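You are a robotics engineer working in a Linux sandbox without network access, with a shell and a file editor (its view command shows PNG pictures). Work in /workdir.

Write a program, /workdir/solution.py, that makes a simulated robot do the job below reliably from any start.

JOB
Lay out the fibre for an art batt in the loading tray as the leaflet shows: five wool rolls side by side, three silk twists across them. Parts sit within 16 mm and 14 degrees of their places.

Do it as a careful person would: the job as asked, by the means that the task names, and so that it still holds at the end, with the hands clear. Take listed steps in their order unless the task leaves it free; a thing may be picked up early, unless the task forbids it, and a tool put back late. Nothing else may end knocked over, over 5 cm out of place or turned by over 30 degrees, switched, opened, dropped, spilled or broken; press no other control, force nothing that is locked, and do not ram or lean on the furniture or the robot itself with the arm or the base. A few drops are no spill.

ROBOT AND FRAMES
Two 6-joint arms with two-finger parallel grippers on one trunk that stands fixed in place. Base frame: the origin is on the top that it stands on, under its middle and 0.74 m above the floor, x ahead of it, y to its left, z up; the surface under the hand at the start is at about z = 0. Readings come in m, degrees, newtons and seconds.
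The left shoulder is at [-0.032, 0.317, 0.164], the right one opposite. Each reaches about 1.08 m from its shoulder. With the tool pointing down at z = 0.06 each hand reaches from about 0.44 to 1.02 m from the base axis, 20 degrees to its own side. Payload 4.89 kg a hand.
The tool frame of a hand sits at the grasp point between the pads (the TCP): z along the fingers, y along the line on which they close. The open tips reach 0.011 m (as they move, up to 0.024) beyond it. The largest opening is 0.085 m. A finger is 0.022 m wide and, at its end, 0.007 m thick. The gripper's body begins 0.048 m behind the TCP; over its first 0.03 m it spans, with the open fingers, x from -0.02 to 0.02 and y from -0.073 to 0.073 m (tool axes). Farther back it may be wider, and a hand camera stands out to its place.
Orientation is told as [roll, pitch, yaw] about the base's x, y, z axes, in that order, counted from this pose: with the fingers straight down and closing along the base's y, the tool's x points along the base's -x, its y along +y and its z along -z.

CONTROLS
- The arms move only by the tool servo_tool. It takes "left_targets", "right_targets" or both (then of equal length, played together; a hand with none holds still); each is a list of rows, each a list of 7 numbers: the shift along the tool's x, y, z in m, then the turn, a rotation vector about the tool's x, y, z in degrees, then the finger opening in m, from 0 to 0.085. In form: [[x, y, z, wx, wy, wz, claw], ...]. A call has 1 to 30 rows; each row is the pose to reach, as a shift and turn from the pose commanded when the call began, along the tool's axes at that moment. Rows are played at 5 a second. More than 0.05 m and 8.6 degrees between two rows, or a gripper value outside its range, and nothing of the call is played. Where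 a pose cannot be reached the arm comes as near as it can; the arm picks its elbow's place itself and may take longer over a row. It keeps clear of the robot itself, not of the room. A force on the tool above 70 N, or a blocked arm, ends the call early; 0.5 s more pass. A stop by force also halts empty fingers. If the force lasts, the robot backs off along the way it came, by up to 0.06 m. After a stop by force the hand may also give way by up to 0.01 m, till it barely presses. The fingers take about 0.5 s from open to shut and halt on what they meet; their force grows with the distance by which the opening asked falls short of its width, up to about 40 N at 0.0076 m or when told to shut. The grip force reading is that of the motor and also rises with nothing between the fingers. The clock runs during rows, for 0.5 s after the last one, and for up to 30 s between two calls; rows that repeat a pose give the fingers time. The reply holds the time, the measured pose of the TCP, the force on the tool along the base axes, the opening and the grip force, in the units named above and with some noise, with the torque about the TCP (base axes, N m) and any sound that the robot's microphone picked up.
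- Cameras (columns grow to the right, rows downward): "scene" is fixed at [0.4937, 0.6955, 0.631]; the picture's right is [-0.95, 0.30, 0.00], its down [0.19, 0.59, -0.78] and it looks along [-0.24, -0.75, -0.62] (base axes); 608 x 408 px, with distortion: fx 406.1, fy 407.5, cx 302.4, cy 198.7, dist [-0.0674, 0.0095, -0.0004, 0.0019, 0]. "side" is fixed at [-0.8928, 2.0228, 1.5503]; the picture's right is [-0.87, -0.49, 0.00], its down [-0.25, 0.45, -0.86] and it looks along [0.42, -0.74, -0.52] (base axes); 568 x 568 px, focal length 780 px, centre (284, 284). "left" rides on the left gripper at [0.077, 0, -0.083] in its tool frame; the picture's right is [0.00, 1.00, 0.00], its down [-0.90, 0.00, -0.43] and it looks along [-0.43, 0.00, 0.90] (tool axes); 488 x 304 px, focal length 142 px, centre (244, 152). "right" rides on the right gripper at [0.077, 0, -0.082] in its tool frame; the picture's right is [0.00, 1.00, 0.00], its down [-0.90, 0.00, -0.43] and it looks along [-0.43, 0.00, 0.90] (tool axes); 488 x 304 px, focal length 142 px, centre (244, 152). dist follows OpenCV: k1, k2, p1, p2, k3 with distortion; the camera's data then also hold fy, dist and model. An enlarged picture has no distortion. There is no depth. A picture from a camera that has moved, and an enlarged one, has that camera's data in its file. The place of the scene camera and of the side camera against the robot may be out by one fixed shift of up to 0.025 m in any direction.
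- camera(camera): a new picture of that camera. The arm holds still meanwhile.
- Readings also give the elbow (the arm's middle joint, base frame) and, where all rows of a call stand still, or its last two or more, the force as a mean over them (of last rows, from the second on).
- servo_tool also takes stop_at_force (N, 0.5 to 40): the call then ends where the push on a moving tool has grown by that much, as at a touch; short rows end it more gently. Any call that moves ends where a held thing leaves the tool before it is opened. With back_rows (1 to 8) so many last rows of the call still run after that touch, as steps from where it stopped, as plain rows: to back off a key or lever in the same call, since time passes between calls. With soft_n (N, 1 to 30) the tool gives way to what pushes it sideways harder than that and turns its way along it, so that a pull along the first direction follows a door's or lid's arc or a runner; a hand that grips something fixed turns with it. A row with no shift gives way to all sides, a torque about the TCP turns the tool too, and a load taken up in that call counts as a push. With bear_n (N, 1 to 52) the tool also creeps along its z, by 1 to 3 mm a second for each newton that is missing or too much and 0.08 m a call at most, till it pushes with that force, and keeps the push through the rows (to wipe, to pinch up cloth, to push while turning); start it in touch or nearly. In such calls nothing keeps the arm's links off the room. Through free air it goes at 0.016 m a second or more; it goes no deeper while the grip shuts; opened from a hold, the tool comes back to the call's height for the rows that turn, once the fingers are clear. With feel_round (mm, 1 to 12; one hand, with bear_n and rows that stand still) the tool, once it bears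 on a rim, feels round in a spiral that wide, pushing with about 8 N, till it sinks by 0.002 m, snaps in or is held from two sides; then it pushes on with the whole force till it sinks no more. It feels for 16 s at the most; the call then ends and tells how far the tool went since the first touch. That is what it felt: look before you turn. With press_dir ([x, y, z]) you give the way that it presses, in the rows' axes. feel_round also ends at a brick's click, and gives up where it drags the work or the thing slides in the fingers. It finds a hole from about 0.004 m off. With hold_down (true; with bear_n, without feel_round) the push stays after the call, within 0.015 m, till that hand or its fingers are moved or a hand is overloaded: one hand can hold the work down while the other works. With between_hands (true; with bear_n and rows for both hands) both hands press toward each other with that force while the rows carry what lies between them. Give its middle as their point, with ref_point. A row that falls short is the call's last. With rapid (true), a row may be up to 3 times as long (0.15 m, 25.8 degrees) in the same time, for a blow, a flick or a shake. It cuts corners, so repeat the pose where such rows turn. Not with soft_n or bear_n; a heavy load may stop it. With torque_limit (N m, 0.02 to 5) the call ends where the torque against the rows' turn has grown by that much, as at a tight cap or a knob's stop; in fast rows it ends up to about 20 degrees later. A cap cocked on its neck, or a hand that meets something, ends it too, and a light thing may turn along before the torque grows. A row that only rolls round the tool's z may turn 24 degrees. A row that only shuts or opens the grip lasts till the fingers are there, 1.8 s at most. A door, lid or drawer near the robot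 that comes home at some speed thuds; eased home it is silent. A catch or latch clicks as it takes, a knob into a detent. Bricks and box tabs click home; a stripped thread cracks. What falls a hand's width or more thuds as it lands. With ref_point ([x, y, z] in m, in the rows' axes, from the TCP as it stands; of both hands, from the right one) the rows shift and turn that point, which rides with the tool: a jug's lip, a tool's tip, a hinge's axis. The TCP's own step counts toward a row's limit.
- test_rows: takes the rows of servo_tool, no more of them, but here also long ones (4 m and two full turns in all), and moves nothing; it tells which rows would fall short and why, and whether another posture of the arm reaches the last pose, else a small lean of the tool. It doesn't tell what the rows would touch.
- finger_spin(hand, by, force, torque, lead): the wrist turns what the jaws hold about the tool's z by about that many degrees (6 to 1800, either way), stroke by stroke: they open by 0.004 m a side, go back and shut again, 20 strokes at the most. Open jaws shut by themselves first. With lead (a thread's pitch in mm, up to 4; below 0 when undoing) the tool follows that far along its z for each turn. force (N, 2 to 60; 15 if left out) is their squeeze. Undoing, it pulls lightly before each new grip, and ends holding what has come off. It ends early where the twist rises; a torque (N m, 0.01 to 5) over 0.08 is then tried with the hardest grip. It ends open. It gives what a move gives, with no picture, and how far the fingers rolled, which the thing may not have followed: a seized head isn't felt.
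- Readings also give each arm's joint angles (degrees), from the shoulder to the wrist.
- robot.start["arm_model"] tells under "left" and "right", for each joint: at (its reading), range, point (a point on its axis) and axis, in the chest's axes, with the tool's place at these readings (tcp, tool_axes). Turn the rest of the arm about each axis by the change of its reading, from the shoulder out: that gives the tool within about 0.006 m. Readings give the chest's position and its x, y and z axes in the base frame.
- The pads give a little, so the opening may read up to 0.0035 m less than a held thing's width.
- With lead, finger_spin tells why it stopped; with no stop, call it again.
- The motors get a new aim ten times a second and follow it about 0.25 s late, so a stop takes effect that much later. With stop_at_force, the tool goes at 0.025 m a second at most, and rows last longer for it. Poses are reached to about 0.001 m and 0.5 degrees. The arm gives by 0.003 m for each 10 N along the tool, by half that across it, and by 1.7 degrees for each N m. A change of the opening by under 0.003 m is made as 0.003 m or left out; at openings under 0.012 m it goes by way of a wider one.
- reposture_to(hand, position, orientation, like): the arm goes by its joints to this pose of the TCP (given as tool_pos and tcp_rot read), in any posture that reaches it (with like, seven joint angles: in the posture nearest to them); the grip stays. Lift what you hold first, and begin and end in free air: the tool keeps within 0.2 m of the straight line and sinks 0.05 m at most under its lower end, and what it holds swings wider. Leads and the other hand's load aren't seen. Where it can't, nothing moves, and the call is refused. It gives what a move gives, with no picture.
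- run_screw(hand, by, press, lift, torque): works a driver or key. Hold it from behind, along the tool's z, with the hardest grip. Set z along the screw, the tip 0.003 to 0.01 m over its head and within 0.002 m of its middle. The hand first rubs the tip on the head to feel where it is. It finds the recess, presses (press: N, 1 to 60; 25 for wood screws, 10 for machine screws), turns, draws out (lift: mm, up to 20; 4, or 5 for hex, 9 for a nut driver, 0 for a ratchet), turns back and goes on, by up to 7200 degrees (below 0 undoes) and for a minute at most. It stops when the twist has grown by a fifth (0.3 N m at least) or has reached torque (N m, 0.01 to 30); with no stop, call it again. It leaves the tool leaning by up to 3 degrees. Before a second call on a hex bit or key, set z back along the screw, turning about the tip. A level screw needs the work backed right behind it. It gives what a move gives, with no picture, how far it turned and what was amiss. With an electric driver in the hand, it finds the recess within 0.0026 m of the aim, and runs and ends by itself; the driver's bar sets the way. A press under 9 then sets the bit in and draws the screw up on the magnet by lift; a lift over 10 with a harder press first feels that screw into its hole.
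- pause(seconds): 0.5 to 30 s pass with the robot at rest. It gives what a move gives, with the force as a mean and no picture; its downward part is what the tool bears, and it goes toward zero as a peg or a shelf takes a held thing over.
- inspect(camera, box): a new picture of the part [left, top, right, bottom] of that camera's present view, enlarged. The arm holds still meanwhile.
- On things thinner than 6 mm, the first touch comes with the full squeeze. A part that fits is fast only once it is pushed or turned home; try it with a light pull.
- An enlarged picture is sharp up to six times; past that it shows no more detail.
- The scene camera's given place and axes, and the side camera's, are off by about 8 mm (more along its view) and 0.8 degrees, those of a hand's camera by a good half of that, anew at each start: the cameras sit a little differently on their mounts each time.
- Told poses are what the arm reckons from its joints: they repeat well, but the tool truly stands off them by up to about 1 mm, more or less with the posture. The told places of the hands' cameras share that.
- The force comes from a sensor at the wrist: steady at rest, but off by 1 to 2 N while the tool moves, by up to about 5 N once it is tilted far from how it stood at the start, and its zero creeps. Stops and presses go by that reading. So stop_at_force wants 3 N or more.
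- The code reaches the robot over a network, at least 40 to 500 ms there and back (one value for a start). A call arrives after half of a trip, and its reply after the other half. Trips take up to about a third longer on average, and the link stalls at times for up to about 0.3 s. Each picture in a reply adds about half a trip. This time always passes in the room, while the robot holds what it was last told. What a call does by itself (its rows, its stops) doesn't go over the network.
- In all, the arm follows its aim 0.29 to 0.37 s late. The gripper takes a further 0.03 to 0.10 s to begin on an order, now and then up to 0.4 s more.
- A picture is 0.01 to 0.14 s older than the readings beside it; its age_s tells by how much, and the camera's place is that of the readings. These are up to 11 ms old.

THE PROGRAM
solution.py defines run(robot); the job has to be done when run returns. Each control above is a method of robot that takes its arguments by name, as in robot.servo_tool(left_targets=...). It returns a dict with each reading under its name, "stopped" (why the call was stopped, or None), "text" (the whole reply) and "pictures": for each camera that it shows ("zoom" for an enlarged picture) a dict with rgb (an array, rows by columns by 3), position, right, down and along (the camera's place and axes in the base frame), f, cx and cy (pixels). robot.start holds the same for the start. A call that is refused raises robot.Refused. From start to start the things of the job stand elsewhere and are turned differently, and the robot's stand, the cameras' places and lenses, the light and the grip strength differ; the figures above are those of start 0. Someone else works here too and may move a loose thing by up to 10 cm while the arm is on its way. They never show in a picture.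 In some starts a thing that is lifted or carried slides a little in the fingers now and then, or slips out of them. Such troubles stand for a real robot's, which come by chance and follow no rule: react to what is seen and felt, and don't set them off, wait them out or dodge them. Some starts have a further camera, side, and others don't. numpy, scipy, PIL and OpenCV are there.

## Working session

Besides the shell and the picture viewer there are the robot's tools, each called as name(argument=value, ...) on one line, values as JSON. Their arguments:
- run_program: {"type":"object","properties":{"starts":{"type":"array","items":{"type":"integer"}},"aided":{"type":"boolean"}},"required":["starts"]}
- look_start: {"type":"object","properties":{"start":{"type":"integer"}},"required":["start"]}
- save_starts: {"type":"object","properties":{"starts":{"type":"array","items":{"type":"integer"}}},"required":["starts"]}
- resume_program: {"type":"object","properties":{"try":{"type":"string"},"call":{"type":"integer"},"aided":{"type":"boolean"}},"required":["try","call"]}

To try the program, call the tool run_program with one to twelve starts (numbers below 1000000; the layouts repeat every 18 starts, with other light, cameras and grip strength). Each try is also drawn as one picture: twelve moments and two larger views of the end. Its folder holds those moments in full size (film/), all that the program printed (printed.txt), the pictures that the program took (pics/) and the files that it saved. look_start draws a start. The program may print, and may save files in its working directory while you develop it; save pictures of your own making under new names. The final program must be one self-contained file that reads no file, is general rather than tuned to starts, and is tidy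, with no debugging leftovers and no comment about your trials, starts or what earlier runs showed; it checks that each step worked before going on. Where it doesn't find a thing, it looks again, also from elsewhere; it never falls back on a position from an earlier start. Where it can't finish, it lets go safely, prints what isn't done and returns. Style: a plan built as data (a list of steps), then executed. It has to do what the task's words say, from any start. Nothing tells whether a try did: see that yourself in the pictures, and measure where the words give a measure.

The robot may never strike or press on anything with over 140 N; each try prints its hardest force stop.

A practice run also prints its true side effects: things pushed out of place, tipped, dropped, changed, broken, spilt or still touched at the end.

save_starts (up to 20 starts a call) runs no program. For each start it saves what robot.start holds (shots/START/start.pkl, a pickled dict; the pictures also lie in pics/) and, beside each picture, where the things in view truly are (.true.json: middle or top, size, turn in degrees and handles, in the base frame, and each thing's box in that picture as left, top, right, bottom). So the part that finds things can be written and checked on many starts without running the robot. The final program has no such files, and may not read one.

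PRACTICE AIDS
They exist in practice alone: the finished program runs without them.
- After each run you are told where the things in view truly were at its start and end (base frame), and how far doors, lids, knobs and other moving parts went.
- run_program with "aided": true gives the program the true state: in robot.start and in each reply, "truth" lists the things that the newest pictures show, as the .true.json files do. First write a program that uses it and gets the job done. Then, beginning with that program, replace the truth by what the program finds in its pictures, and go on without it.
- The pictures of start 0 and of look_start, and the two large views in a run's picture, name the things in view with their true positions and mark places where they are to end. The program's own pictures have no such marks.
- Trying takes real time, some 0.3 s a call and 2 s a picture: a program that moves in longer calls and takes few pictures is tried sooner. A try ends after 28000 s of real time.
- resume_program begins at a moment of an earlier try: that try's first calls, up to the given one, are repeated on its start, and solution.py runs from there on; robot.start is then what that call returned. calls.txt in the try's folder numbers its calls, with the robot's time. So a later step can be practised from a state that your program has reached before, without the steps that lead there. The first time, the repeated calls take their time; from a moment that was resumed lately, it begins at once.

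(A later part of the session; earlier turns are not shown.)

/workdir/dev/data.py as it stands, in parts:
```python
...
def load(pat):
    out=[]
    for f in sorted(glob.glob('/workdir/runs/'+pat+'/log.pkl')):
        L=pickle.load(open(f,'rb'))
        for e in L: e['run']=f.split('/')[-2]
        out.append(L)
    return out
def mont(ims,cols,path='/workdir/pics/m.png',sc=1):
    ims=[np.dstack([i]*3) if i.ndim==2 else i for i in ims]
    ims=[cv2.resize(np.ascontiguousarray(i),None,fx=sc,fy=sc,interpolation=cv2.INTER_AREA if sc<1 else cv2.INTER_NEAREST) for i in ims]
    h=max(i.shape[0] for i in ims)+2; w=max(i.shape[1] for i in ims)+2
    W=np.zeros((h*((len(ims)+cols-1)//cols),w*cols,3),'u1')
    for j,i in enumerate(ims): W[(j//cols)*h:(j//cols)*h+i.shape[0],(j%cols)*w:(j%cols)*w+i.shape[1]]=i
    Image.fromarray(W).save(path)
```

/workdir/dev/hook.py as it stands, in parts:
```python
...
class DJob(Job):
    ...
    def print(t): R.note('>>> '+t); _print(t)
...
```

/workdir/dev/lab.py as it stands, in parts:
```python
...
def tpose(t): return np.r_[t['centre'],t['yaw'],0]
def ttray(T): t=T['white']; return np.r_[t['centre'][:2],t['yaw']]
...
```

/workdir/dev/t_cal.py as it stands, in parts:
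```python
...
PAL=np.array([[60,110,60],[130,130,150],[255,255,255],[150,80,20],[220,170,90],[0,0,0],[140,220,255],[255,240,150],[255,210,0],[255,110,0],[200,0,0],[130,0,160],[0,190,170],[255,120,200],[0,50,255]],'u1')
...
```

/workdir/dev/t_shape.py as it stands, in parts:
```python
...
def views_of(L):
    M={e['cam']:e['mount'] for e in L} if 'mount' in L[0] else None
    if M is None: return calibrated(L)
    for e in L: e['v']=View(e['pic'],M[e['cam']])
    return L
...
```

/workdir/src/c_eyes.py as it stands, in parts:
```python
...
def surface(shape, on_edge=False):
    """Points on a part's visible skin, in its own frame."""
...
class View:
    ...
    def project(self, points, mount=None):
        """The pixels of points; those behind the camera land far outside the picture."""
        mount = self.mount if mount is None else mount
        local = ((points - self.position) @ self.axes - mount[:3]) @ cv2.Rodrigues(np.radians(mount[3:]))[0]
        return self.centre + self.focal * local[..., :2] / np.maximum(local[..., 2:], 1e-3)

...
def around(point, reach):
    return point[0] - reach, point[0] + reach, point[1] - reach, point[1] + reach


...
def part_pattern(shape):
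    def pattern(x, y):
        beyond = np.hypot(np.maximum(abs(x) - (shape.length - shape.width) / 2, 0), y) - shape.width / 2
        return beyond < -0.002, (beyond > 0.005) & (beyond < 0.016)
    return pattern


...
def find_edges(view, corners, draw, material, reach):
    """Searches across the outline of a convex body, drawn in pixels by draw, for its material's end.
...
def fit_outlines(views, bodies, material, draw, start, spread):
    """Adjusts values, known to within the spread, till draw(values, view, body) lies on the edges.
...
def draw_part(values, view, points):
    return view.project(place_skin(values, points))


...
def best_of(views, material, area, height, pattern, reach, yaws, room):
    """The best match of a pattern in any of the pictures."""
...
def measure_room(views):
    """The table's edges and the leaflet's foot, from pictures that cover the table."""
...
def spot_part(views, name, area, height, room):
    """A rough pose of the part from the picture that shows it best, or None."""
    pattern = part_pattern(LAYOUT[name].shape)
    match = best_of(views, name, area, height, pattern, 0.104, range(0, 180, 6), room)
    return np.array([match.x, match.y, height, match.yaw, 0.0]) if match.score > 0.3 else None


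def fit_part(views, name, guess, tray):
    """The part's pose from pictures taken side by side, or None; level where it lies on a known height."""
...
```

resume_program(try="010_start37", call=357, aided=true)

```text
start 37: the program ran to its end; ended at 439 s after 19 calls; force stops 0; side effects: none; picture: runs/011_start37/film.png
truly, at the start (base frame, m): white loading tray middle [0.326, -0.055, 0.017], turned 157.0 degrees; cream wool roll middle [0.439, 0.224, 0.019], turned 85.0 degrees; yellow wool roll middle [0.432, -0.295, 0.019], turned -3.0 degrees; orange wool roll middle [0.432, 0.33, 0.019], turned 0.0 degrees; red wool roll middle [0.435, -0.433, 0.02], turned -55.0 degrees; purple wool roll middle [0.327, 0.255, 0.019], turned 6.0 degrees; teal silk twist middle [0.302, -0.365, 0.014], turned -88.0 degrees; pink silk twist middle [0.088, 0.217, 0.008], turned 85.0 degrees; blue silk twist middle [0.175, -0.345, 0.008], turned 92.0 degrees; art batt leaflet middle [0.64, -0.055, 0.133], turned -90.0 degrees; second fibre tray middle [0.357, -0.365, 0.007], turned -90.0 degrees; first fibre tray middle [0.357, 0.255, 0.007], turned -90.0 degrees
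truly, at the end (base frame, m): white loading tray middle [0.325, -0.055, 0.017], turned 157.0 degrees; cream wool roll middle [0.401, -0.094, 0.027], turned 67.0 degrees; yellow wool roll middle [0.364, -0.08, 0.027], turned 66.0 degrees; orange wool roll middle [0.325, -0.063, 0.027], turned 66.0 degrees; red wool roll middle [0.29, -0.049, 0.027], turned -113.0 degrees; purple wool roll middle [0.246, -0.03, 0.027], turned 67.0 degrees; teal silk twist middle [0.34, -0.026, 0.048], turned 156.0 degrees; pink silk twist middle [0.323, -0.063, 0.048], turned 156.0 degrees; blue silk twist middle [0.16, -0.345, 0.008], turned 95.0 degrees; second fibre tray middle [0.357, -0.365, 0.007], turned -90.0 degrees
[0.1544, -0.2856, 0.0281] 0.0405
0.03 0.0304 0.1 [-1.5, 1.4, 0.8] None
0.024 0.0244 0.1 [-1.4, 1.4, 0.4] None
0.02 0.0205 0.0 [-1.4, 1.3, 0.5] None
[{'name': 'blue silk twist', 'centre': [0.16, -0.346, 0.008], 'size': [0.168, 0.02, 0.016], 'yaw': 95.0, 'tilt': 0, 'foot_top_z': [0.0, 0.016]}]
0.017 0.0176 1.1 [-1.3, 1.4, 0.7] stopped in row 4 (right hand): the held thing left the tool; the commanded pose is now the measured one
0.014 0.0143 5.2 [-1.5, 1.6, 0.6] None
[{'name': 'blue silk twist', 'centre': [0.16, -0.347, 0.008], 'size': [0.168, 0.02, 0.016], 'yaw': 95.0, 'tilt': 0, 'foot_top_z': [0.0, 0.016]}]
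0.011 0.0123 11.1 [-1.3, 1.4, 0.7] None
0.008 0.0121 16.1 [-1.4, 1.5, 0.9] None
[{'name': 'blue silk twist', 'centre': [0.16, -0.347, 0.008], 'size': [0.168, 0.02, 0.016], 'yaw': 95.0, 'tilt': 1, 'foot_top_z': [0.0, 0.016]}]
0.005 0.0108 32.1 [-1.3, 1.3, 0.6] None
0.0 0.0108 32.1 [-1.1, 1.4, 0.5] None
[{'name': 'blue silk twist', 'centre': [0.16, -0.347, 0.008], 'size': [0.168, 0.02, 0.016], 'yaw': 95.0, 'tilt': 1, 'foot_top_z': [0.0, 0.016]}]
0.0108 31.6 [-1.6, 1.2, -0.1] None
[{'name': 'blue silk twist', 'centre': [0.157, -0.321, 0.039], 'size': [0.168, 0.02, 0.016], 'yaw': 95.0, 'tilt': 1, 'foot_top_z': [0.031, 0.047]}]
[{'name': 'blue silk twist', 'centre': [0.16, -0.345, 0.008], 'size': [0.168, 0.02, 0.016], 'yaw': 95.0, 'tilt': 0, 'foot_top_z': [0.0, 0.016]}]
```

```bash
cd /workdir && cat dev/t_fit.py | head -60; grep -n "check\|>>>\|grasp" runs/010_start38/notes.txt | cut -c1-190 | head -70
```

```text
from lab import *
from t_shape import views_of
exec(open('/workdir/src/d_grasp.py').read())
def err(p,t): return np.r_[(p[:3]-t['centre'])@spin(t['yaw'])*1e3,wrap(p[3]-t['yaw'],180),abs(p[4])-t['tilt'] if t['tilt']<30 else 0]
room=Room(.7,-.7,.7,.6,0); S={}; SH=[]
def add(k,e,where):
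    S.setdefault(k,[]).append(np.full(5,np.nan) if e is None else e)
    if e is None or (np.abs(e)>[6,4,4,3,4]).any(): print(where,k,e)
for L in [L for p in sys.argv[1:] for L in load(p)]:
    views_of(L); i=0; L=L[:90]; n0=None
    while i<len(L)-1:
        e=L[i]; T=L[i+1]['truth']; where=(e['run'][-4:],i)
        if e['tag']=='check_load':
            ld=Load(*e['load']); r=e['read']; h=e['cam']; n=ld.name
            if L[i-1]['tag']!='check_load': n0=ld
            tool=np.r_[r[h+'_tool_pos'],Rotation.from_euler("xyz",r[h+"_tcp_rot"],degrees=True).as_euler("ZXY",degrees=True)]
            p=fit_held(e['v'],tool,n0,r[h+'_width'])
            tr=ttray(e['truth'])
            if near_tray(tr,tool,.03):
                f=fit_outlines([e['v']],TRAY_WALLS,'wood',draw_tray,tr,np.array([.02,.02,10])); x=f.values; add('puttray',np.r_[((x-tr)[:2]@spin(tr[2])[:2,:2])*1e3,0,wrap(x[2]-tr[2]),0],where); SH.append(f.share)
            add('held '+('roll' if LAYOUT[n].shape is ROLL else 'twist'),None if p is None else err(np.r_[tool[:3]+tool_axes(tool)@p[:3],tool[3],p[4]-tool[5]],e['truth'][n]),where)
        if e['tag'] in('approach','check_tray') and L[i+1]['tag']==e['tag']:
            V=[e['v'],L[i+1]['v']]; i+=1; h=e['cam']; tcp=np.array(L[i]['read'][h+'_tool_pos']); tr=ttray(T)
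            if e['tag']=='approach': names=[min([n for n in LAYOUT if n in T],key=lambda n:np.linalg.norm(T[n]['centre']-tcp))]
            else:
                names=[n for n in LAYOUT if np.abs(to_tray(tr,T[n]['centre'])).max()<.11]
                try: x=fit_tray(V,tr,room); add('tray',np.r_[((x-tr)[:2]@spin(tr[2])[:2,:2])*1e3,0,wrap(x[2]-tr[2]),0],where)
                except Setback as ex: add('tray',None,where)
            for n in names:
                t=T[n]; r=spot_part(V,n,around(t['centre'],.2),t['centre'][2]+.002,room)
                f=None if r is None else fit_part(V,n,r,tr)
                add(e['tag'][:3]+' '+('roll' if LAYOUT[n].shape is ROLL else 'twist'),None if f is None else err(f,t),where+(n,))
        i+=1
for k,v in sorted(S.items()):
    v=np.array(v); print(k,len(v),'none',np.isnan(v[:,0]).sum(),'mean',np.nanmean(v,0),'sd',np.nanstd(v,0),'max',np.nanmax(abs(v),0))
print('put share',np.percentile(SH,[0,5,25,50])*100)
1:[42 p12 t55] grasp cream left at [0.414 0.319 0.019] c0.0 yaw169 roll0 pitch0 off0 gaps[43 43] err(1.9 2.1 0.0|-0.8 sl-0.0/0)
5:[55 p13 t74] >>> lay: the left arm was stopped: stopped in row 9 (left hand): the held thing left the tool; the commanded pose is now the measured one
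6:[61 p15 t77]   check cr!(15 7 -0|7)
7:[67 p17 t80] grasp cream left at [0.251 0.018 0.027] c0.9 yaw-51 roll0 pitch-0 off0 gaps[43 19] err(1.9 0.6 0.0|-0.2 sl-0.0/0)
13:[91 p21 t102]   check cr(1 -2 0|-0)
14:[99 p23 t111] grasp yellow right at [ 0.389 -0.206  0.019] c0.0 yaw175 roll0 pitch-0 off0 gaps[43 43] err(-1.3 -0.2 -0.0|0.3 sl0.0/0)
20:[125 p27 t140]   check cr(-3 -3 0|1) ye(-0 -0 -0|0)
21:[135 p29 t152] >>> lay: the orange part is not where it was
22:[157 p35 t175]   check cr(-4 -3 -0|1) ye(-1 -0 0|0)
23:[167 p37 t186] grasp orange left at [0.425 0.469 0.019] c0.0 yaw175 roll0 pitch0 off0 gaps[43 43] err(1.8 2.0 -0.0|-0.7 sl-0.0/0)
29:[191 p41 t212]   check cr(-5 -4 0|1) ye(-7 -0 -0|0) or(-0 -2 -0|-1)
30:[199 p43 t221] grasp red right at [ 0.399 -0.298  0.019] c0.0 yaw1 roll0 pitch0 off0 gaps[43 43] err(-1.8 0.6 -0.0|0.2 sl-0.0/0)
36:[223 p47 t246]   check cr(-5 -2 0|0) ye(-7 -0 -0|0) or(-5 0 0|-0) re(1 -1 -0|0)
37:[231 p49 t255] grasp purple left at [0.313 0.399 0.019] c1.0 yaw1 roll0 pitch10 off0 gaps[43 43] err(-0.4 0.4 -0.0|-0.7 sl0.0/0)
43:[255 p53 t278]   check cr(-5 -2 0|1) ye(-6 -0 -0|0) or(-4 0 0|-0) re(-5 -1 -0|-1) pu(0 1 -0|-1)
44:[263 p55 t287] grasp teal right at [ 0.258 -0.272  0.014] c1.6 yaw90 roll0 pitch10 off0 gaps[43 49] err(-0.9 0.1 -0.0|0.3 sl-0.0/0)
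47:[271 p55 t298] >>> lay: the teal part has slipped out
48:[277 p57 t301] grasp teal right at [ 0.261 -0.272  0.014] c1.4 yaw90 roll0 pitch10 off0 gaps[46 49] err(-0.1 -0.6 -0.0|-0.0 sl0.0/0)
50:[285 p57 t312] >>> lay: the fingers missed the teal part
51:[292 p59 t316] grasp teal right at [ 0.261 -0.272  0.014] c1.4 yaw90 roll0 pitch10 off0 gaps[46 49] err(0.0 -0.6 0.0|-0.3 sl-0.0/0)
53:[300 p59 t327] >>> lay: the fingers missed the teal part
54:[307 p61 t331] grasp teal right at [ 0.262 -0.272  0.014] c1.4 yaw-90 roll0 pitch-10 off0 gaps[49 47] err(-0.4 -0.0 0.0|-0.2 sl-0.0/0)
58:[317 p61 t347] >>> lay: the right arm was stopped: stopped in row 4 (right hand): the held thing left the tool; the commanded pose is now the measured one
59:[323 p63 t350] grasp teal right at [ 0.262 -0.271  0.014] c1.3 yaw90 roll0 pitch10 off0 gaps[47 49] err(-1.3 -1.2 -0.0|-0.1 sl0.0/0)
62:[333 p63 t366] >>> lay: the teal part has slipped out
63:[339 p65 t369] grasp teal right at [ 0.263 -0.271  0.014] c1.3 yaw90 roll0 pitch10 off0 gaps[48 49] err(-1.1 -0.4 0.0|-0.3 sl-0.0/0)
69:[363 p69 t396]   check cr(-3 -3 0|1) ye(-5 -1 -0|0) or(-3 -1 0|-1) re(-4 -1 -0|-1) pu(1 1 0|-1) te(4 -1 0|-0)
71:[377 p72 t415] >>> lay: the right arm cannot follow its path
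73:[383 p73 t422] >>> lay: the right arm cannot follow its path
74:[391 p75 t433] grasp pink left at [0.207 0.409 0.014] c13.9 yaw-96 roll0 pitch40 off34 gaps[49 18] err(-1.7 -0.8 -0.0|-0.6 sl-0.0/0)
80:[415 p79 t459]   check cr(-5 -2 0|0) ye(-6 -0 -0|0) or!(-3 -1 0|-1) re(-4 -1 -0|-1) pu(0 0 -0|-1) te(3 0 -0|-0) pi(3 -0 0|-0)
81:[421 p81 t464] grasp pink left at [0.317 0.049 0.048] c0.7 yaw31 roll0 pitch-0 off0 gaps[49 19] err(0.5 1.9 -0.0|-0.7 sl0.0/0)
84:[429 p81 t474] >>> lay: the pink part has slipped out
85:[435 p83 t479]   check cr(-5 -2 0|0) ye(-6 -1 0|0) or(-5 -1 0|-1) re(-5 -2 -0|-1) pu(0 0 0|-1) te(4 -1 0|-0) pi!(1 -2 -0|-0)
86:[447 p87 t490] grasp pink left at [0.368 0.033 0.064] c0.5 yaw122 roll0 pitch-0 off0 gaps[49 49] err(-0.8 -1.5 -0.3|-0.1 sl0.0/0)
88:[455 p87 t500] >>> lay: the fingers missed the pink part
89:[462 p89 t504]   check cr(-4 -3 0|1) ye(-6 -0 -0|0) or(-5 0 4|-1) re(-4 -3 -0|-1) pu(1 0 0|-2) te(3 -3 0|-0) pi!(36 -43 16|89)
90:[468 p91 t507] grasp pink left at [0.369 0.034 0.065] c0.5 yaw121 roll0 pitch-0 off0 gaps[49 49] err(-0.2 -1.9 0.7|-0.7 sl0.2/0)
92:[476 p91 t517] >>> lay: the fingers missed the pink part
93:[483 p93 t521]   check cr(-4 -4 0|1) ye(-6 -0 -0|0) or(-4 -1 -0|-0) re(-3 -4 -0|0) pu(1 0 0|-1) te(4 -3 0|-0) pi!(39 -42 14|88)
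94:[489 p95 t524] grasp pink left at [0.371 0.034 0.064] c0.5 yaw121 roll0 pitch-0 off0 gaps[49 49] err(-1.0 -2.3 -0.1|-0.4 sl0.1/0)
97:[497 p95 t534] >>> lay: the fingers missed the pink part
98:[504 p97 t538]   check cr(-5 -4 0|1) ye(-6 -1 -0|0) or!(-4 38 1|-1) re(-3 -5 -0|1) pu(1 0 0|-1) te(3 -3 0|-0) pi!(40 -42 15|88)
99:[510 p99 t541] grasp pink left at [0.372 0.036 0.063] c0.5 yaw120 roll0 pitch0 off0 gaps[49 49] err(-0.3 -2.4 -1.0|-0.8 sl-0.2/0)
101:[518 p99 t551] >>> lay: the fingers missed the pink part
102:[525 p101 t555]   check cr(-4 -3 0|1) ye(-6 -0 -0|0) or(-4 1 5|-1) re(-2 -5 -0|0) pu(1 -0 0|-1) te(4 -2 0|-1) pi!(42 -43 16|87)
103:[531 p103 t559] grasp pink left at [0.374 0.036 0.064] c0.5 yaw120 roll0 pitch-0 off0 gaps[49 49] err(-0.7 -1.9 -0.1|-0.3 sl0.3/0)
105:[539 p103 t569] >>> lay: the fingers missed the pink part
106:[546 p105 t572]   check cr(-5 -4 0|1) ye(-6 -1 -0|0) or(-4 -1 0|-1) re(-3 -5 -0|1) pu(-1 2 5|-3) te(5 -2 0|-0) pi!(44 -42 15|87)
107:[552 p107 t576] grasp pink left at [0.376 0.037 0.063] c0.5 yaw120 roll0 pitch-0 off0 gaps[49 49] err(-0.5 -1.7 -0.5|-0.5 sl0.3/0)
109:[560 p107 t586] >>> lay: the fingers missed the pink part
110:[567 p109 t590]   check cr(-5 -4 0|1) ye(-6 -1 -0|0) or(-4 -0 3|-1) re(-3 -5 -0|1) pu(-1 2 4|-4) te(4 -2 0|-0) pi!(45 -43 16|87)
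111:[573 p111 t594] grasp pink left at [0.377 0.038 0.063] c0.5 yaw119 roll0 pitch-0 off0 gaps[49 49] err(-0.6 -2.0 -0.9|-0.8 sl0.3/0)
117:[597 p115 t620]   check cr(-5 -1 0|-0) ye(-7 -0 -0|-1) or(-4 0 0|-0) re(-5 -2 -0|-3) pu(0 -0 -0|-2) te(4 -1 -0|-1) pi(4 1 0|-1)
118:[605 p117 t630] grasp blue right at [ 0.192 -0.245  0.014] c3.2 yaw93 roll0 pitch30 off0 gaps[30 49] err(-0.2 0.1 -0.0|-0.7 sl0.0/0)
120:[613 p117 t641] >>> lay: the fingers missed the blue part
121:[620 p119 t645] grasp blue right at [ 0.192 -0.245  0.014] c3.2 yaw93 roll0 pitch30 off0 gaps[31 49] err(-0.4 0.2 -0.0|0.3 sl0.0/0)
126:[644 p123 t673]   check cr(-4 -2 0|1) ye(-6 -0 -0|-0) or(-4 -0 0|-0) re(-4 -2 -0|-2) pu(1 0 -0|-1) te(5 -1 -0|-0) pi(3 1 0|-0) bl(5 -0 0|-1)
127:[650 p125 t676]   check cr(-4 -2 0|1) ye(-6 0 -0|0) or(-4 -0 0|-0) re(-4 -1 -0|-1) pu(1 1 0|-1) te(4 -1 -0|-0) pi(4 1 0|-0) bl(4 -0 0|-1)
128:[652 p125 t680] >>> All eight parts lie in their places.
```

```bash
cd /workdir/dev && cat lab.py data.py t_ov.py | head -80; python - <<'E'
from lab import *
from t_shape import views_of
from t_cal import PAL
E
```

```text
from t_cal import *
def colour_of(rgb):
    red, green, blue = np.moveaxis(np.log(cv2.GaussianBlur(rgb.astype(np.float32), (0, 0), 0.7) + 12), 2, 0)
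    colour = np.stack([red - green, blue - green, (red + green + blue) / 3], axis=2)
    greenness = green - (red + blue) / 2
    table = (abs(greenness - 0.13) < 0.07) & (abs(colour[..., 0] + 0.15) < 0.14) & (colour[..., 2] > 4.1)
    return colour-np.median(colour[table], axis=0)
def tpose(t): return np.r_[t['centre'],t['yaw'],0]
def ttray(T): t=T['white']; return np.r_[t['centre'][:2],t['yaw']]
def hullmask(v,P):
    m=np.zeros((304,488),'u1')
    if ((P-v.position)@v.axes[:,2]).min()>.03: cv2.fillConvexPoly(m,cv2.convexHull(np.int32(v.project(P)*16)),1,shift=4)
    return m
def calibrated(L):
    M={h:np.zeros(6) for h in SIDE}
    for e in L: e['v']=View(e['pic'],M[e['cam']])
    for h in SIDE:
        E=[e for e in L if e['cam']==h and e['tag'].startswith('cal')][-3:]
        if E: M[h][:]=fit_mount([e['v'] for e in E],ttray(E[-1]['truth'])).values[3:]
    return L
def labels(e):
    v=e['v']; T=e['truth']; out={}; allp=np.zeros((304,488),'u1'); H={}
    for n in LAYOUT:
        if n in T and T[n].get('tilt',0)<4: p=tpose(T[n]); H[n]=hullmask(v,p[:3]+surface(LAYOUT[n].shape)@part_axes(p).T); allp+=H[n]
    ok=np.zeros((304,488),bool); ok[:172]=1; k=np.ones((5,5),'u1')
    for n in H: out[n]=(cv2.erode(H[n],k)>0)&ok&(cv2.dilate(allp-H[n],k)==0)
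    tr=ttray(T); W=sum(hullmask(v,from_tray(tr,b)) for b in TRAY_WALLS)
    free=ok&(cv2.dilate(allp,k)==0)
    out['wood']=(cv2.erode(W,k)>0)&free
    F=hullmask(v,from_tray(tr,np.array([[x,y,.014] for x in(-.107,.107) for y in(-.0785,.09)])))
    out['white']=(cv2.erode(F,k)>0)&free&(cv2.dilate(W,k)==0)
    if 'second' in T:
        t=T['second']; G=hullmask(v,from_tray(np.r_[t['centre'][:2],t['yaw']],np.array([[x,y,.006] for x in(-.11,.11) for y in(-.15,.15)])))
        out['grey']=(cv2.erode(G,k)>0)&free&(cv2.dilate(W,k)==0)
    return out
def scatter(S,cols,xr,yr,ix,iy,size=620):
    im=np.full((size,size,3),255,'u1')
    P=np.vstack([np.c_[S[k][np.random.randint(len(S[k]),size=9000)][:,[ix,iy]],np.tile(cols[k],(9000,1))] for k in cols]); np.random.shuffle(P)
    for t in np.arange(-2,2,.1):
        x=int((t-xr[0])/(xr[1]-xr[0])*size); y=size-int((t-yr[0])/(yr[1]-yr[0])*size)
        cv2.line(im,(x,0),(x,size),(225,225,225)); cv2.line(im,(0,y),(size,y),(225,225,225))
        cv2.putText(im,'%.1f'%t,(x,size-4),0,.4,(0,0,0)); cv2.putText(im,'%.1f'%t,(0,y),0,.4,(0,0,0))
    x=((P[:,0]-xr[0])/(xr[1]-xr[0])*size).astype(int); y=size-((P[:,1]-yr[0])/(yr[1]-yr[0])*size).astype(int)
    g=(x>=0)&(x<size)&(y>=0)&(y<size); im[y[g],x[g]]=P[g,2:]
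    return im
def gather(D,keep=lambda e:True):
    S={}
    for L in D:
        for e in calibrated(L):
            if not keep(e): continue
            C=np.dstack([colour_of(e['pic']['rgb']),e['pic']['rgb']])
            for k,m in labels(e).items():
                c=C[m&(C[...,2]>-1.0)] if k in('cream','white','grey') else C[m]
                if len(c)>20: S.setdefault(k,[]).append(c[np.random.randint(len(c),size=300)])
    return {k:np.vstack(v) for k,v in S.items()}
if __name__=='__main__':
    S=gather(load(sys.argv[1]),lambda e:e['tag']!='survey1')
    cols=dict(cream=(230,150,0),white=(0,0,255),grey=(0,160,0),wood=(200,0,0))
    mont([scatter(S,cols,(-.05,.55),(-.45,.2),0,1),scatter(S,cols,(-.45,.2),(-.7,.9),1,2),scatter(S,cols,(-.05,.55),(-.7,.9),0,2)],3)
    np.set_printoptions(precision=2)
    for k,v in S.items(): print(k,np.median(v[:,:3],0),np.diff(np.percentile(v[:,:3],[7,93],axis=0),axis=0)[0]/3)
import pickle,glob,numpy as np,cv2
from PIL import Image
def load(pat):
    out=[]
    for f in sorted(glob.glob('/workdir/runs/'+pat+'/log.pkl')):
        L=pickle.load(open(f,'rb'))
        for e in L: e['run']=f.split('/')[-2]
        out.append(L)
    return out
def mont(ims,cols,path='/workdir/pics/m.png',sc=1):
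    ims=[np.dstack([i]*3) if i.ndim==2 else i for i in ims]
    ims=[cv2.resize(np.ascontiguousarray(i),None,fx=sc,fy=sc,interpolation=cv2.INTER_AREA if sc<1 else cv2.INTER_NEAREST) for i in ims]
    h=max(i.shape[0] for i in ims)+2; w=max(i.shape[1] for i in ims)+2
    W=np.zeros((h*((len(ims)+cols-1)//cols),w*cols,3),'u1')
    for j,i in enumerate(ims): W[(j//cols)*h:(j//cols)*h+i.shape[0],(j%cols)*w:(j%cols)*w+i.shape[1]]=i
    Image.fromarray(W).save(path)
from t_cal import *
def overlay(v,rgb,bodies,place,vals,mat,sc=3):
    im=cv2.resize(rgb,None,fx=sc,fy=sc,interpolation=cv2.INTER_CUBIC)
```

```bash
cd /workdir/dev && cat > t_x.py <<'E'
from lab import *
from t_shape import views_of
L=load('010_start38')[0]; views_of(L)
ims=[]
for i in (27,28,77,78,95,96):
    ims+= [L[i]['pic']['rgb'], np.array(PAL,'u1')[L[i]['v'].codes] if not isinstance(PAL,dict) else np.array([PAL[k] for k in MATERIALS],'u1')[L[i]['v'].codes]]
    print(i,L[i]['tag'],L[i]['cam'],L[i]['read'][L[i]['cam']+'_tool_pos'],L[i]['truth']['orange'])
print(L[3]['truth']['orange'])
mont(ims,4)
E
python t_x.py
```

```text
27 approach left [0.42, 0.4088, 0.1315] {'name': 'orange wool roll', 'centre': [0.423, 0.467, 0.019], 'size': [0.139, 0.034, 0.026], 'yaw': -4.0, 'tilt': 0, 'foot_top_z': [0.006, 0.032]}
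28 approach left [0.4255, 0.4689, 0.1012] {'name': 'orange wool roll', 'centre': [0.423, 0.467, 0.019], 'size': [0.139, 0.034, 0.026], 'yaw': -4.0, 'tilt': 0, 'foot_top_z': [0.006, 0.032]}
77 check_tray left [0.3068, -0.0041, 0.1598] {'name': 'orange wool roll', 'centre': [0.31, 0.048, 0.027], 'size': [0.139, 0.034, 0.026], 'yaw': -58.0, 'tilt': 0, 'foot_top_z': [0.014, 0.04]}
78 check_tray left [0.3671, 0.0328, 0.1601] {'name': 'orange wool roll', 'centre': [0.31, 0.048, 0.027], 'size': [0.139, 0.034, 0.026], 'yaw': -58.0, 'tilt': 0, 'foot_top_z': [0.014, 0.04]}
95 check_tray left [0.3302, 0.0919, 0.1601] {'name': 'orange wool roll', 'centre': [0.31, 0.048, 0.027], 'size': [0.139, 0.034, 0.026], 'yaw': -58.0, 'tilt': 0, 'foot_top_z': [0.014, 0.04]}
96 check_tray left [0.2707, 0.055, 0.1601] {'name': 'orange wool roll', 'centre': [0.31, 0.048, 0.027], 'size': [0.139, 0.034, 0.026], 'yaw': -58.0, 'tilt': 0, 'foot_top_z': [0.014, 0.04]}
{'name': 'orange wool roll', 'centre': [0.423, 0.467, 0.019], 'size': [0.139, 0.034, 0.026], 'yaw': -4.0, 'tilt': 0, 'foot_top_z': [0.006, 0.032]}
```

View /workdir/pics/m.png

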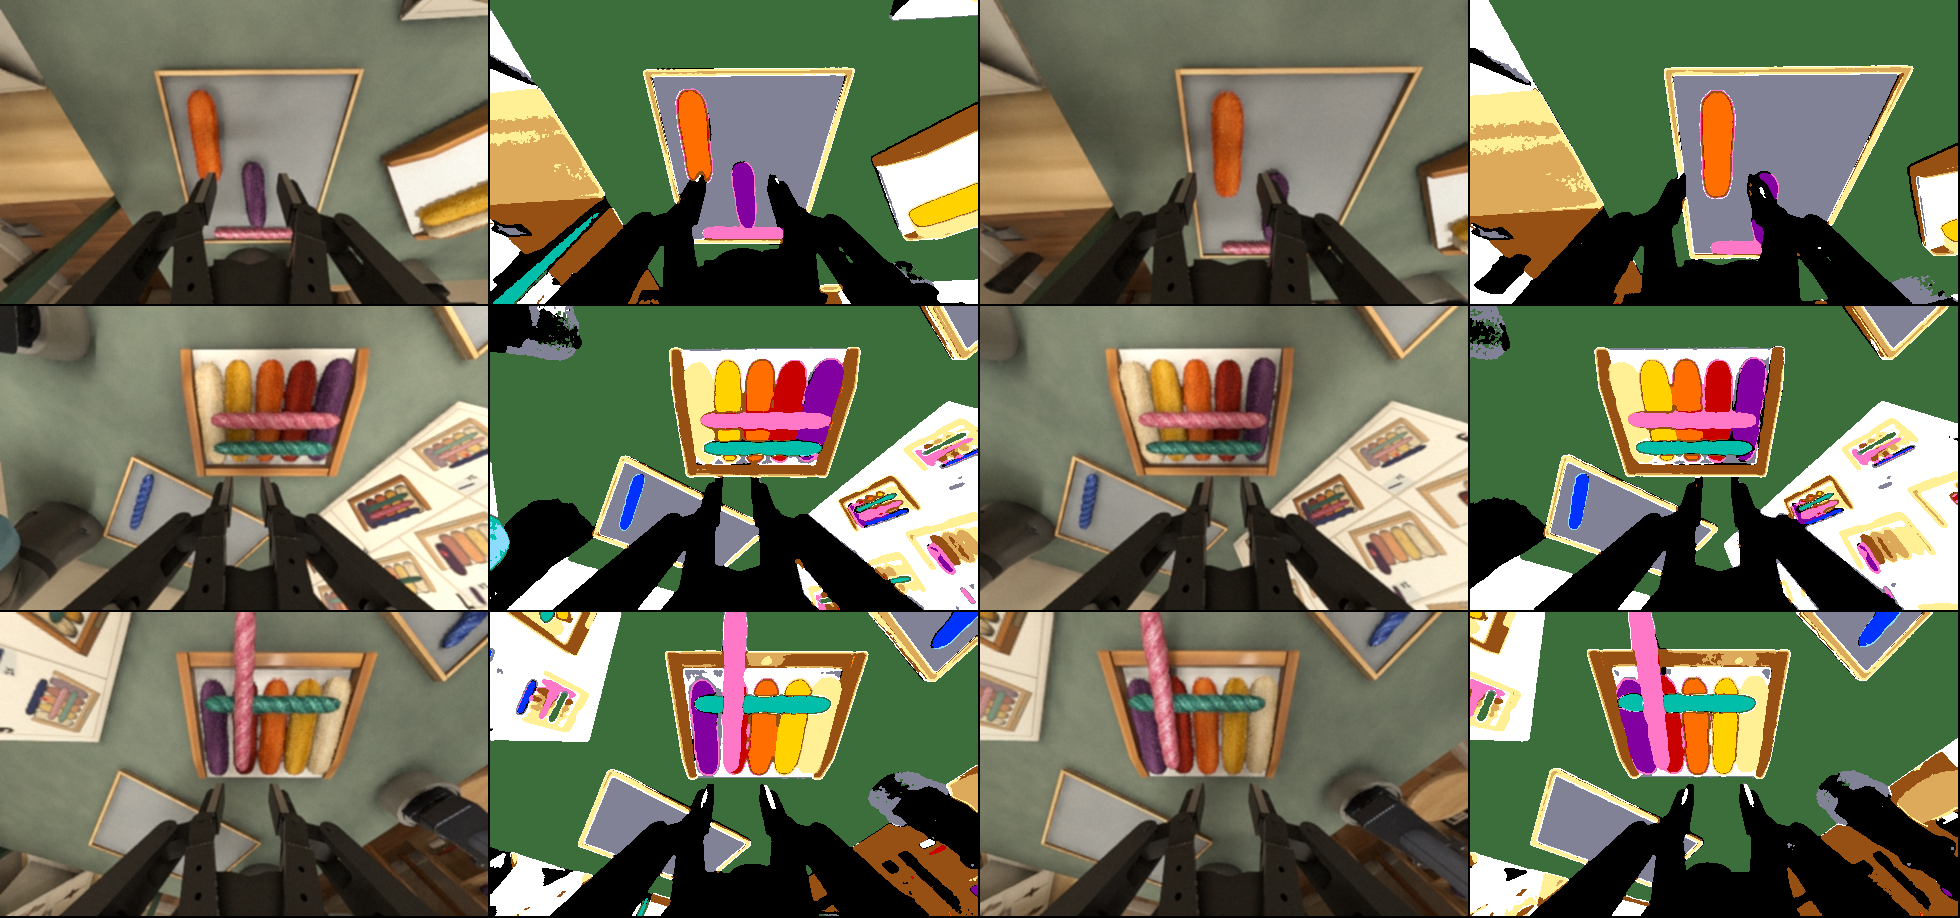

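```bash
cd /workdir/dev && cat > t_x.py <<'E'
from lab import *
from t_shape import views_of
np.set_printoptions(precision=3,suppress=True)
L=load('010_start38')[0]; views_of(L)
room=measure_room([e['v'] for e in L[:4]]); print(room)
print('survey',spot_part([e['v'] for e in L[:4]],'orange',WHOLE_TABLE,.019,room))
for i,rad in ((27,.22),(77,.24),(95,.24)):
    V=[L[i]['v'],L[i+1]['v']]; T=L[i+1]['truth']; t=tpose(T['orange']); tr=ttray(T)
    r=spot_part(V,'orange',around(t,rad),t[2],room); print(i,'true',t,'rough',r)
    for v in V: print(best_of([v],'orange',around(t,rad),t[2],part_pattern(ROLL),.104,range(0,180,6),room))
    for g in (r,t):
        if g is not None: print(fit_part(V,'orange',g,tr), fit_outlines(V,[surface(ROLL)],'orange',draw_part,np.r_[g,0],np.array([.02,.02,.02,10,10,.06])))
print([ (i,e['tag'],e['truth']['orange']['centre']) for i,e in enumerate(L[:30]) if 'orange' in e['fresh']])
E
python t_x.py; sed -n '126,137p' ../runs/010_start38/calls.txt
```

```text
Room(left=np.float64(0.6680000000000013), right=np.float64(-0.5759999999999998), back=np.float64(0.7380000000000008), leaflet_x=np.float64(0.5440000000000006), leaflet_y=np.float64(0.01600000000000068))
survey [  0.424   0.468   0.019 174.      0.   ]
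27 true [ 0.423  0.467  0.019 -4.     0.   ] rough [  0.423   0.467   0.019 174.      0.   ]
Match(score=0.9665271639823914, x=np.float64(0.43100000000000016), y=np.float64(0.47099999999999864), yaw=174.0)
Match(score=0.9874476790428162, x=np.float64(0.42300000000000015), y=np.float64(0.4669999999999987), yaw=174.0)
[  0.425   0.469   0.019 175.39   -0.   ] Fit(values=array([  0.425,   0.469,   0.019, 175.315,  -1.294,  -0.015]), share=np.float64(0.5172413793103449))
None Fit(values=array([ 0.425,  0.469,  0.019, -4.684,  1.317, -0.014]), share=np.float64(0.5254237288135594))
77 true [  0.31    0.048   0.027 -58.      0.   ] rough [  0.294   0.072   0.027 120.      0.   ]
Match(score=0.5761316418647766, x=np.float64(0.2980000000000002), y=np.float64(0.06800000000000023), yaw=120.0)
Match(score=0.5802469253540039, x=np.float64(0.2940000000000002), y=np.float64(0.07200000000000023), yaw=120.0)
None Fit(values=array([  0.29 ,   0.079,   0.035, 118.993, -11.062,  -0.083]), share=np.float64(0.28125))
None Fit(values=array([  0.311,   0.048,   0.028, -57.852,  -1.605,  -0.038]), share=np.float64(0.425531914893617))
95 true [  0.31    0.048   0.027 -58.      0.   ] rough [  0.31    0.048   0.027 120.      0.   ]
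Match(score=0.7789714932441711, x=np.float64(0.3100000000000002), y=np.float64(0.04800000000000021), yaw=120.0)
Match(score=0.8024691343307495, x=np.float64(0.3100000000000002), y=np.float64(0.04800000000000021), yaw=120.0)
[  0.312   0.047   0.027 121.418  -0.   ] Fit(values=array([  0.311,   0.048,   0.028, 121.509,  -3.649,  -0.043]), share=np.float64(0.5714285714285714))
[  0.291   0.081   0.028 -59.227  10.784] Fit(values=array([  0.311,   0.048,   0.028, -58.457,   3.421,  -0.042]), share=np.float64(0.5789473684210527))
[(0, 'survey', [0.423, 0.467, 0.019]), (1, 'survey', [0.423, 0.467, 0.019]), (2, 'survey', [0.423, 0.467, 0.019]), (3, 'survey', [0.423, 0.467, 0.019]), (4, 'calibrate', [0.423, 0.467, 0.019]), (5, 'calibrate', [0.423, 0.467, 0.019]), (6, 'calibrate', [0.423, 0.467, 0.019]), (7, 'calibrate', [0.423, 0.467, 0.019]), (8, 'calibrate', [0.423, 0.467, 0.019]), (9, 'calibrate', [0.423, 0.467, 0.019]), (10, 'approach', [0.423, 0.467, 0.019]), (11, 'approach', [0.423, 0.467, 0.019]), (12, 'check_load', [0.423, 0.467, 0.019]), (13, 'check_tray', [0.423, 0.467, 0.019]), (14, 'check_tray', [0.423, 0.467, 0.019]), (15, 'approach', [0.423, 0.467, 0.019]), (16, 'approach', [0.423, 0.467, 0.019]), (17, 'check_load', [0.423, 0.467, 0.019]), (18, 'check_load', [0.423, 0.467, 0.019]), (19, 'check_tray', [0.423, 0.467, 0.019]), (20, 'check_tray', [0.423, 0.467, 0.019]), (21, 'approach', [0.423, 0.467, 0.019]), (22, 'approach', [0.423, 0.467, 0.019]), (23, 'check_load', [0.423, 0.467, 0.019]), (24, 'check_load', [0.423, 0.467, 0.019]), (25, 'check_tray', [0.423, 0.467, 0.019]), (26, 'check_tray', [0.423, 0.467, 0.019]), (27, 'approach', [0.423, 0.467, 0.019]), (28, 'approach', [0.423, 0.467, 0.019]), (29, 'survey', [0.423, 0.467, 0.019])]
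126 140.7 s test_rows
127 144.6 s servo_tool
128 144.7 s test_rows
129 149.9 s servo_tool
130 150.0 s test_rows
131 150.9 s servo_tool
132 151.0 s camera
133 151.2 s test_rows
134 152.3 s servo_tool
135 152.4 s camera
136 152.7 s test_rows
137 157.8 s servo_tool
```

```bash
cd /workdir/dev && cat t_ov.py; cat > t_x.py <<'E'
from lab import *
from t_shape import views_of
L=load('010_start38')[0]; views_of(L)
ims=[];im2=[]
for i in (27,28,77,95):
    e=L[i]; v=e['v']; t=np.r_[tpose(e['truth']['orange']),0]; c=v.project(t[:3]).astype(int); sc=5
    x0,y0=c[0]-40,max(c[1]-70,0)
    cut=lambda a: cv2.resize(a[y0:y0+140,x0:x0+80],None,fx=sc,fy=sc,interpolation=cv2.INTER_NEAREST)
    P=np.array(PAL,'u1') if not isinstance(PAL,dict) else np.array([PAL[k] for k in MATERIALS],'u1')
    a=cut(e['pic']['rgb']); b=cut(P[v.codes])
    pts,nr,px,found,sighted=find_edges(v,surface(ROLL),partial(draw_part,t,v),'orange',.005)
    for q,p,f,s in zip(draw_part(t,v,pts),px,found,sighted):
        cv2.circle(b,tuple(((q-[x0,y0]+.5)*sc).astype(int)),3,(0,255,0) if f else (0,0,255) if s else (0,0,0),-1)
        if f: cv2.circle(a,tuple(((p-[x0,y0]+.5)*sc).astype(int)),2,(0,255,0),-1)
    ims+=[a]; im2+=[b]
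mont(ims+im2,4)
E
python t_x.py
```

```text
from t_cal import *
def overlay(v,rgb,bodies,place,vals,mat,sc=3):
    im=cv2.resize(rgb,None,fx=sc,fy=sc,interpolation=cv2.INTER_CUBIC)
    for b in bodies:
        pts,n,pix,found,s=find_edges(v,b,partial(place,vals,v),mat,.005)
        for p,q,f in zip(place(vals,v,pts),pix,found):
            cv2.circle(im,tuple(int(x) for x in (p+.5)*sc),1,(0,0,255),-1)
            if f: cv2.circle(im,tuple(int(x) for x in (q+.5)*sc),1,(0,255,0),-1)
    return im
if __name__=='__main__':
  D=load('007_start2[45]'); ims=[]
  for L in D:
    m=np.zeros(6); E=[e for e in L if e['cam']=='left'][2:]; V=[View(e['pic'],m) for e in E]
    t=E[-1]['truth']['white']; T=np.r_[t['centre'][:2],t['yaw']]
    f=fit_mount(V,T); m[:]=f.values[3:]
    ims+=[overlay(v,e['pic']['rgb'],TRAY_WALLS,draw_tray,f.values,[3])[50:620,300:1170] for v,e in zip(V,E)][::2]
  mont(ims,2)
```

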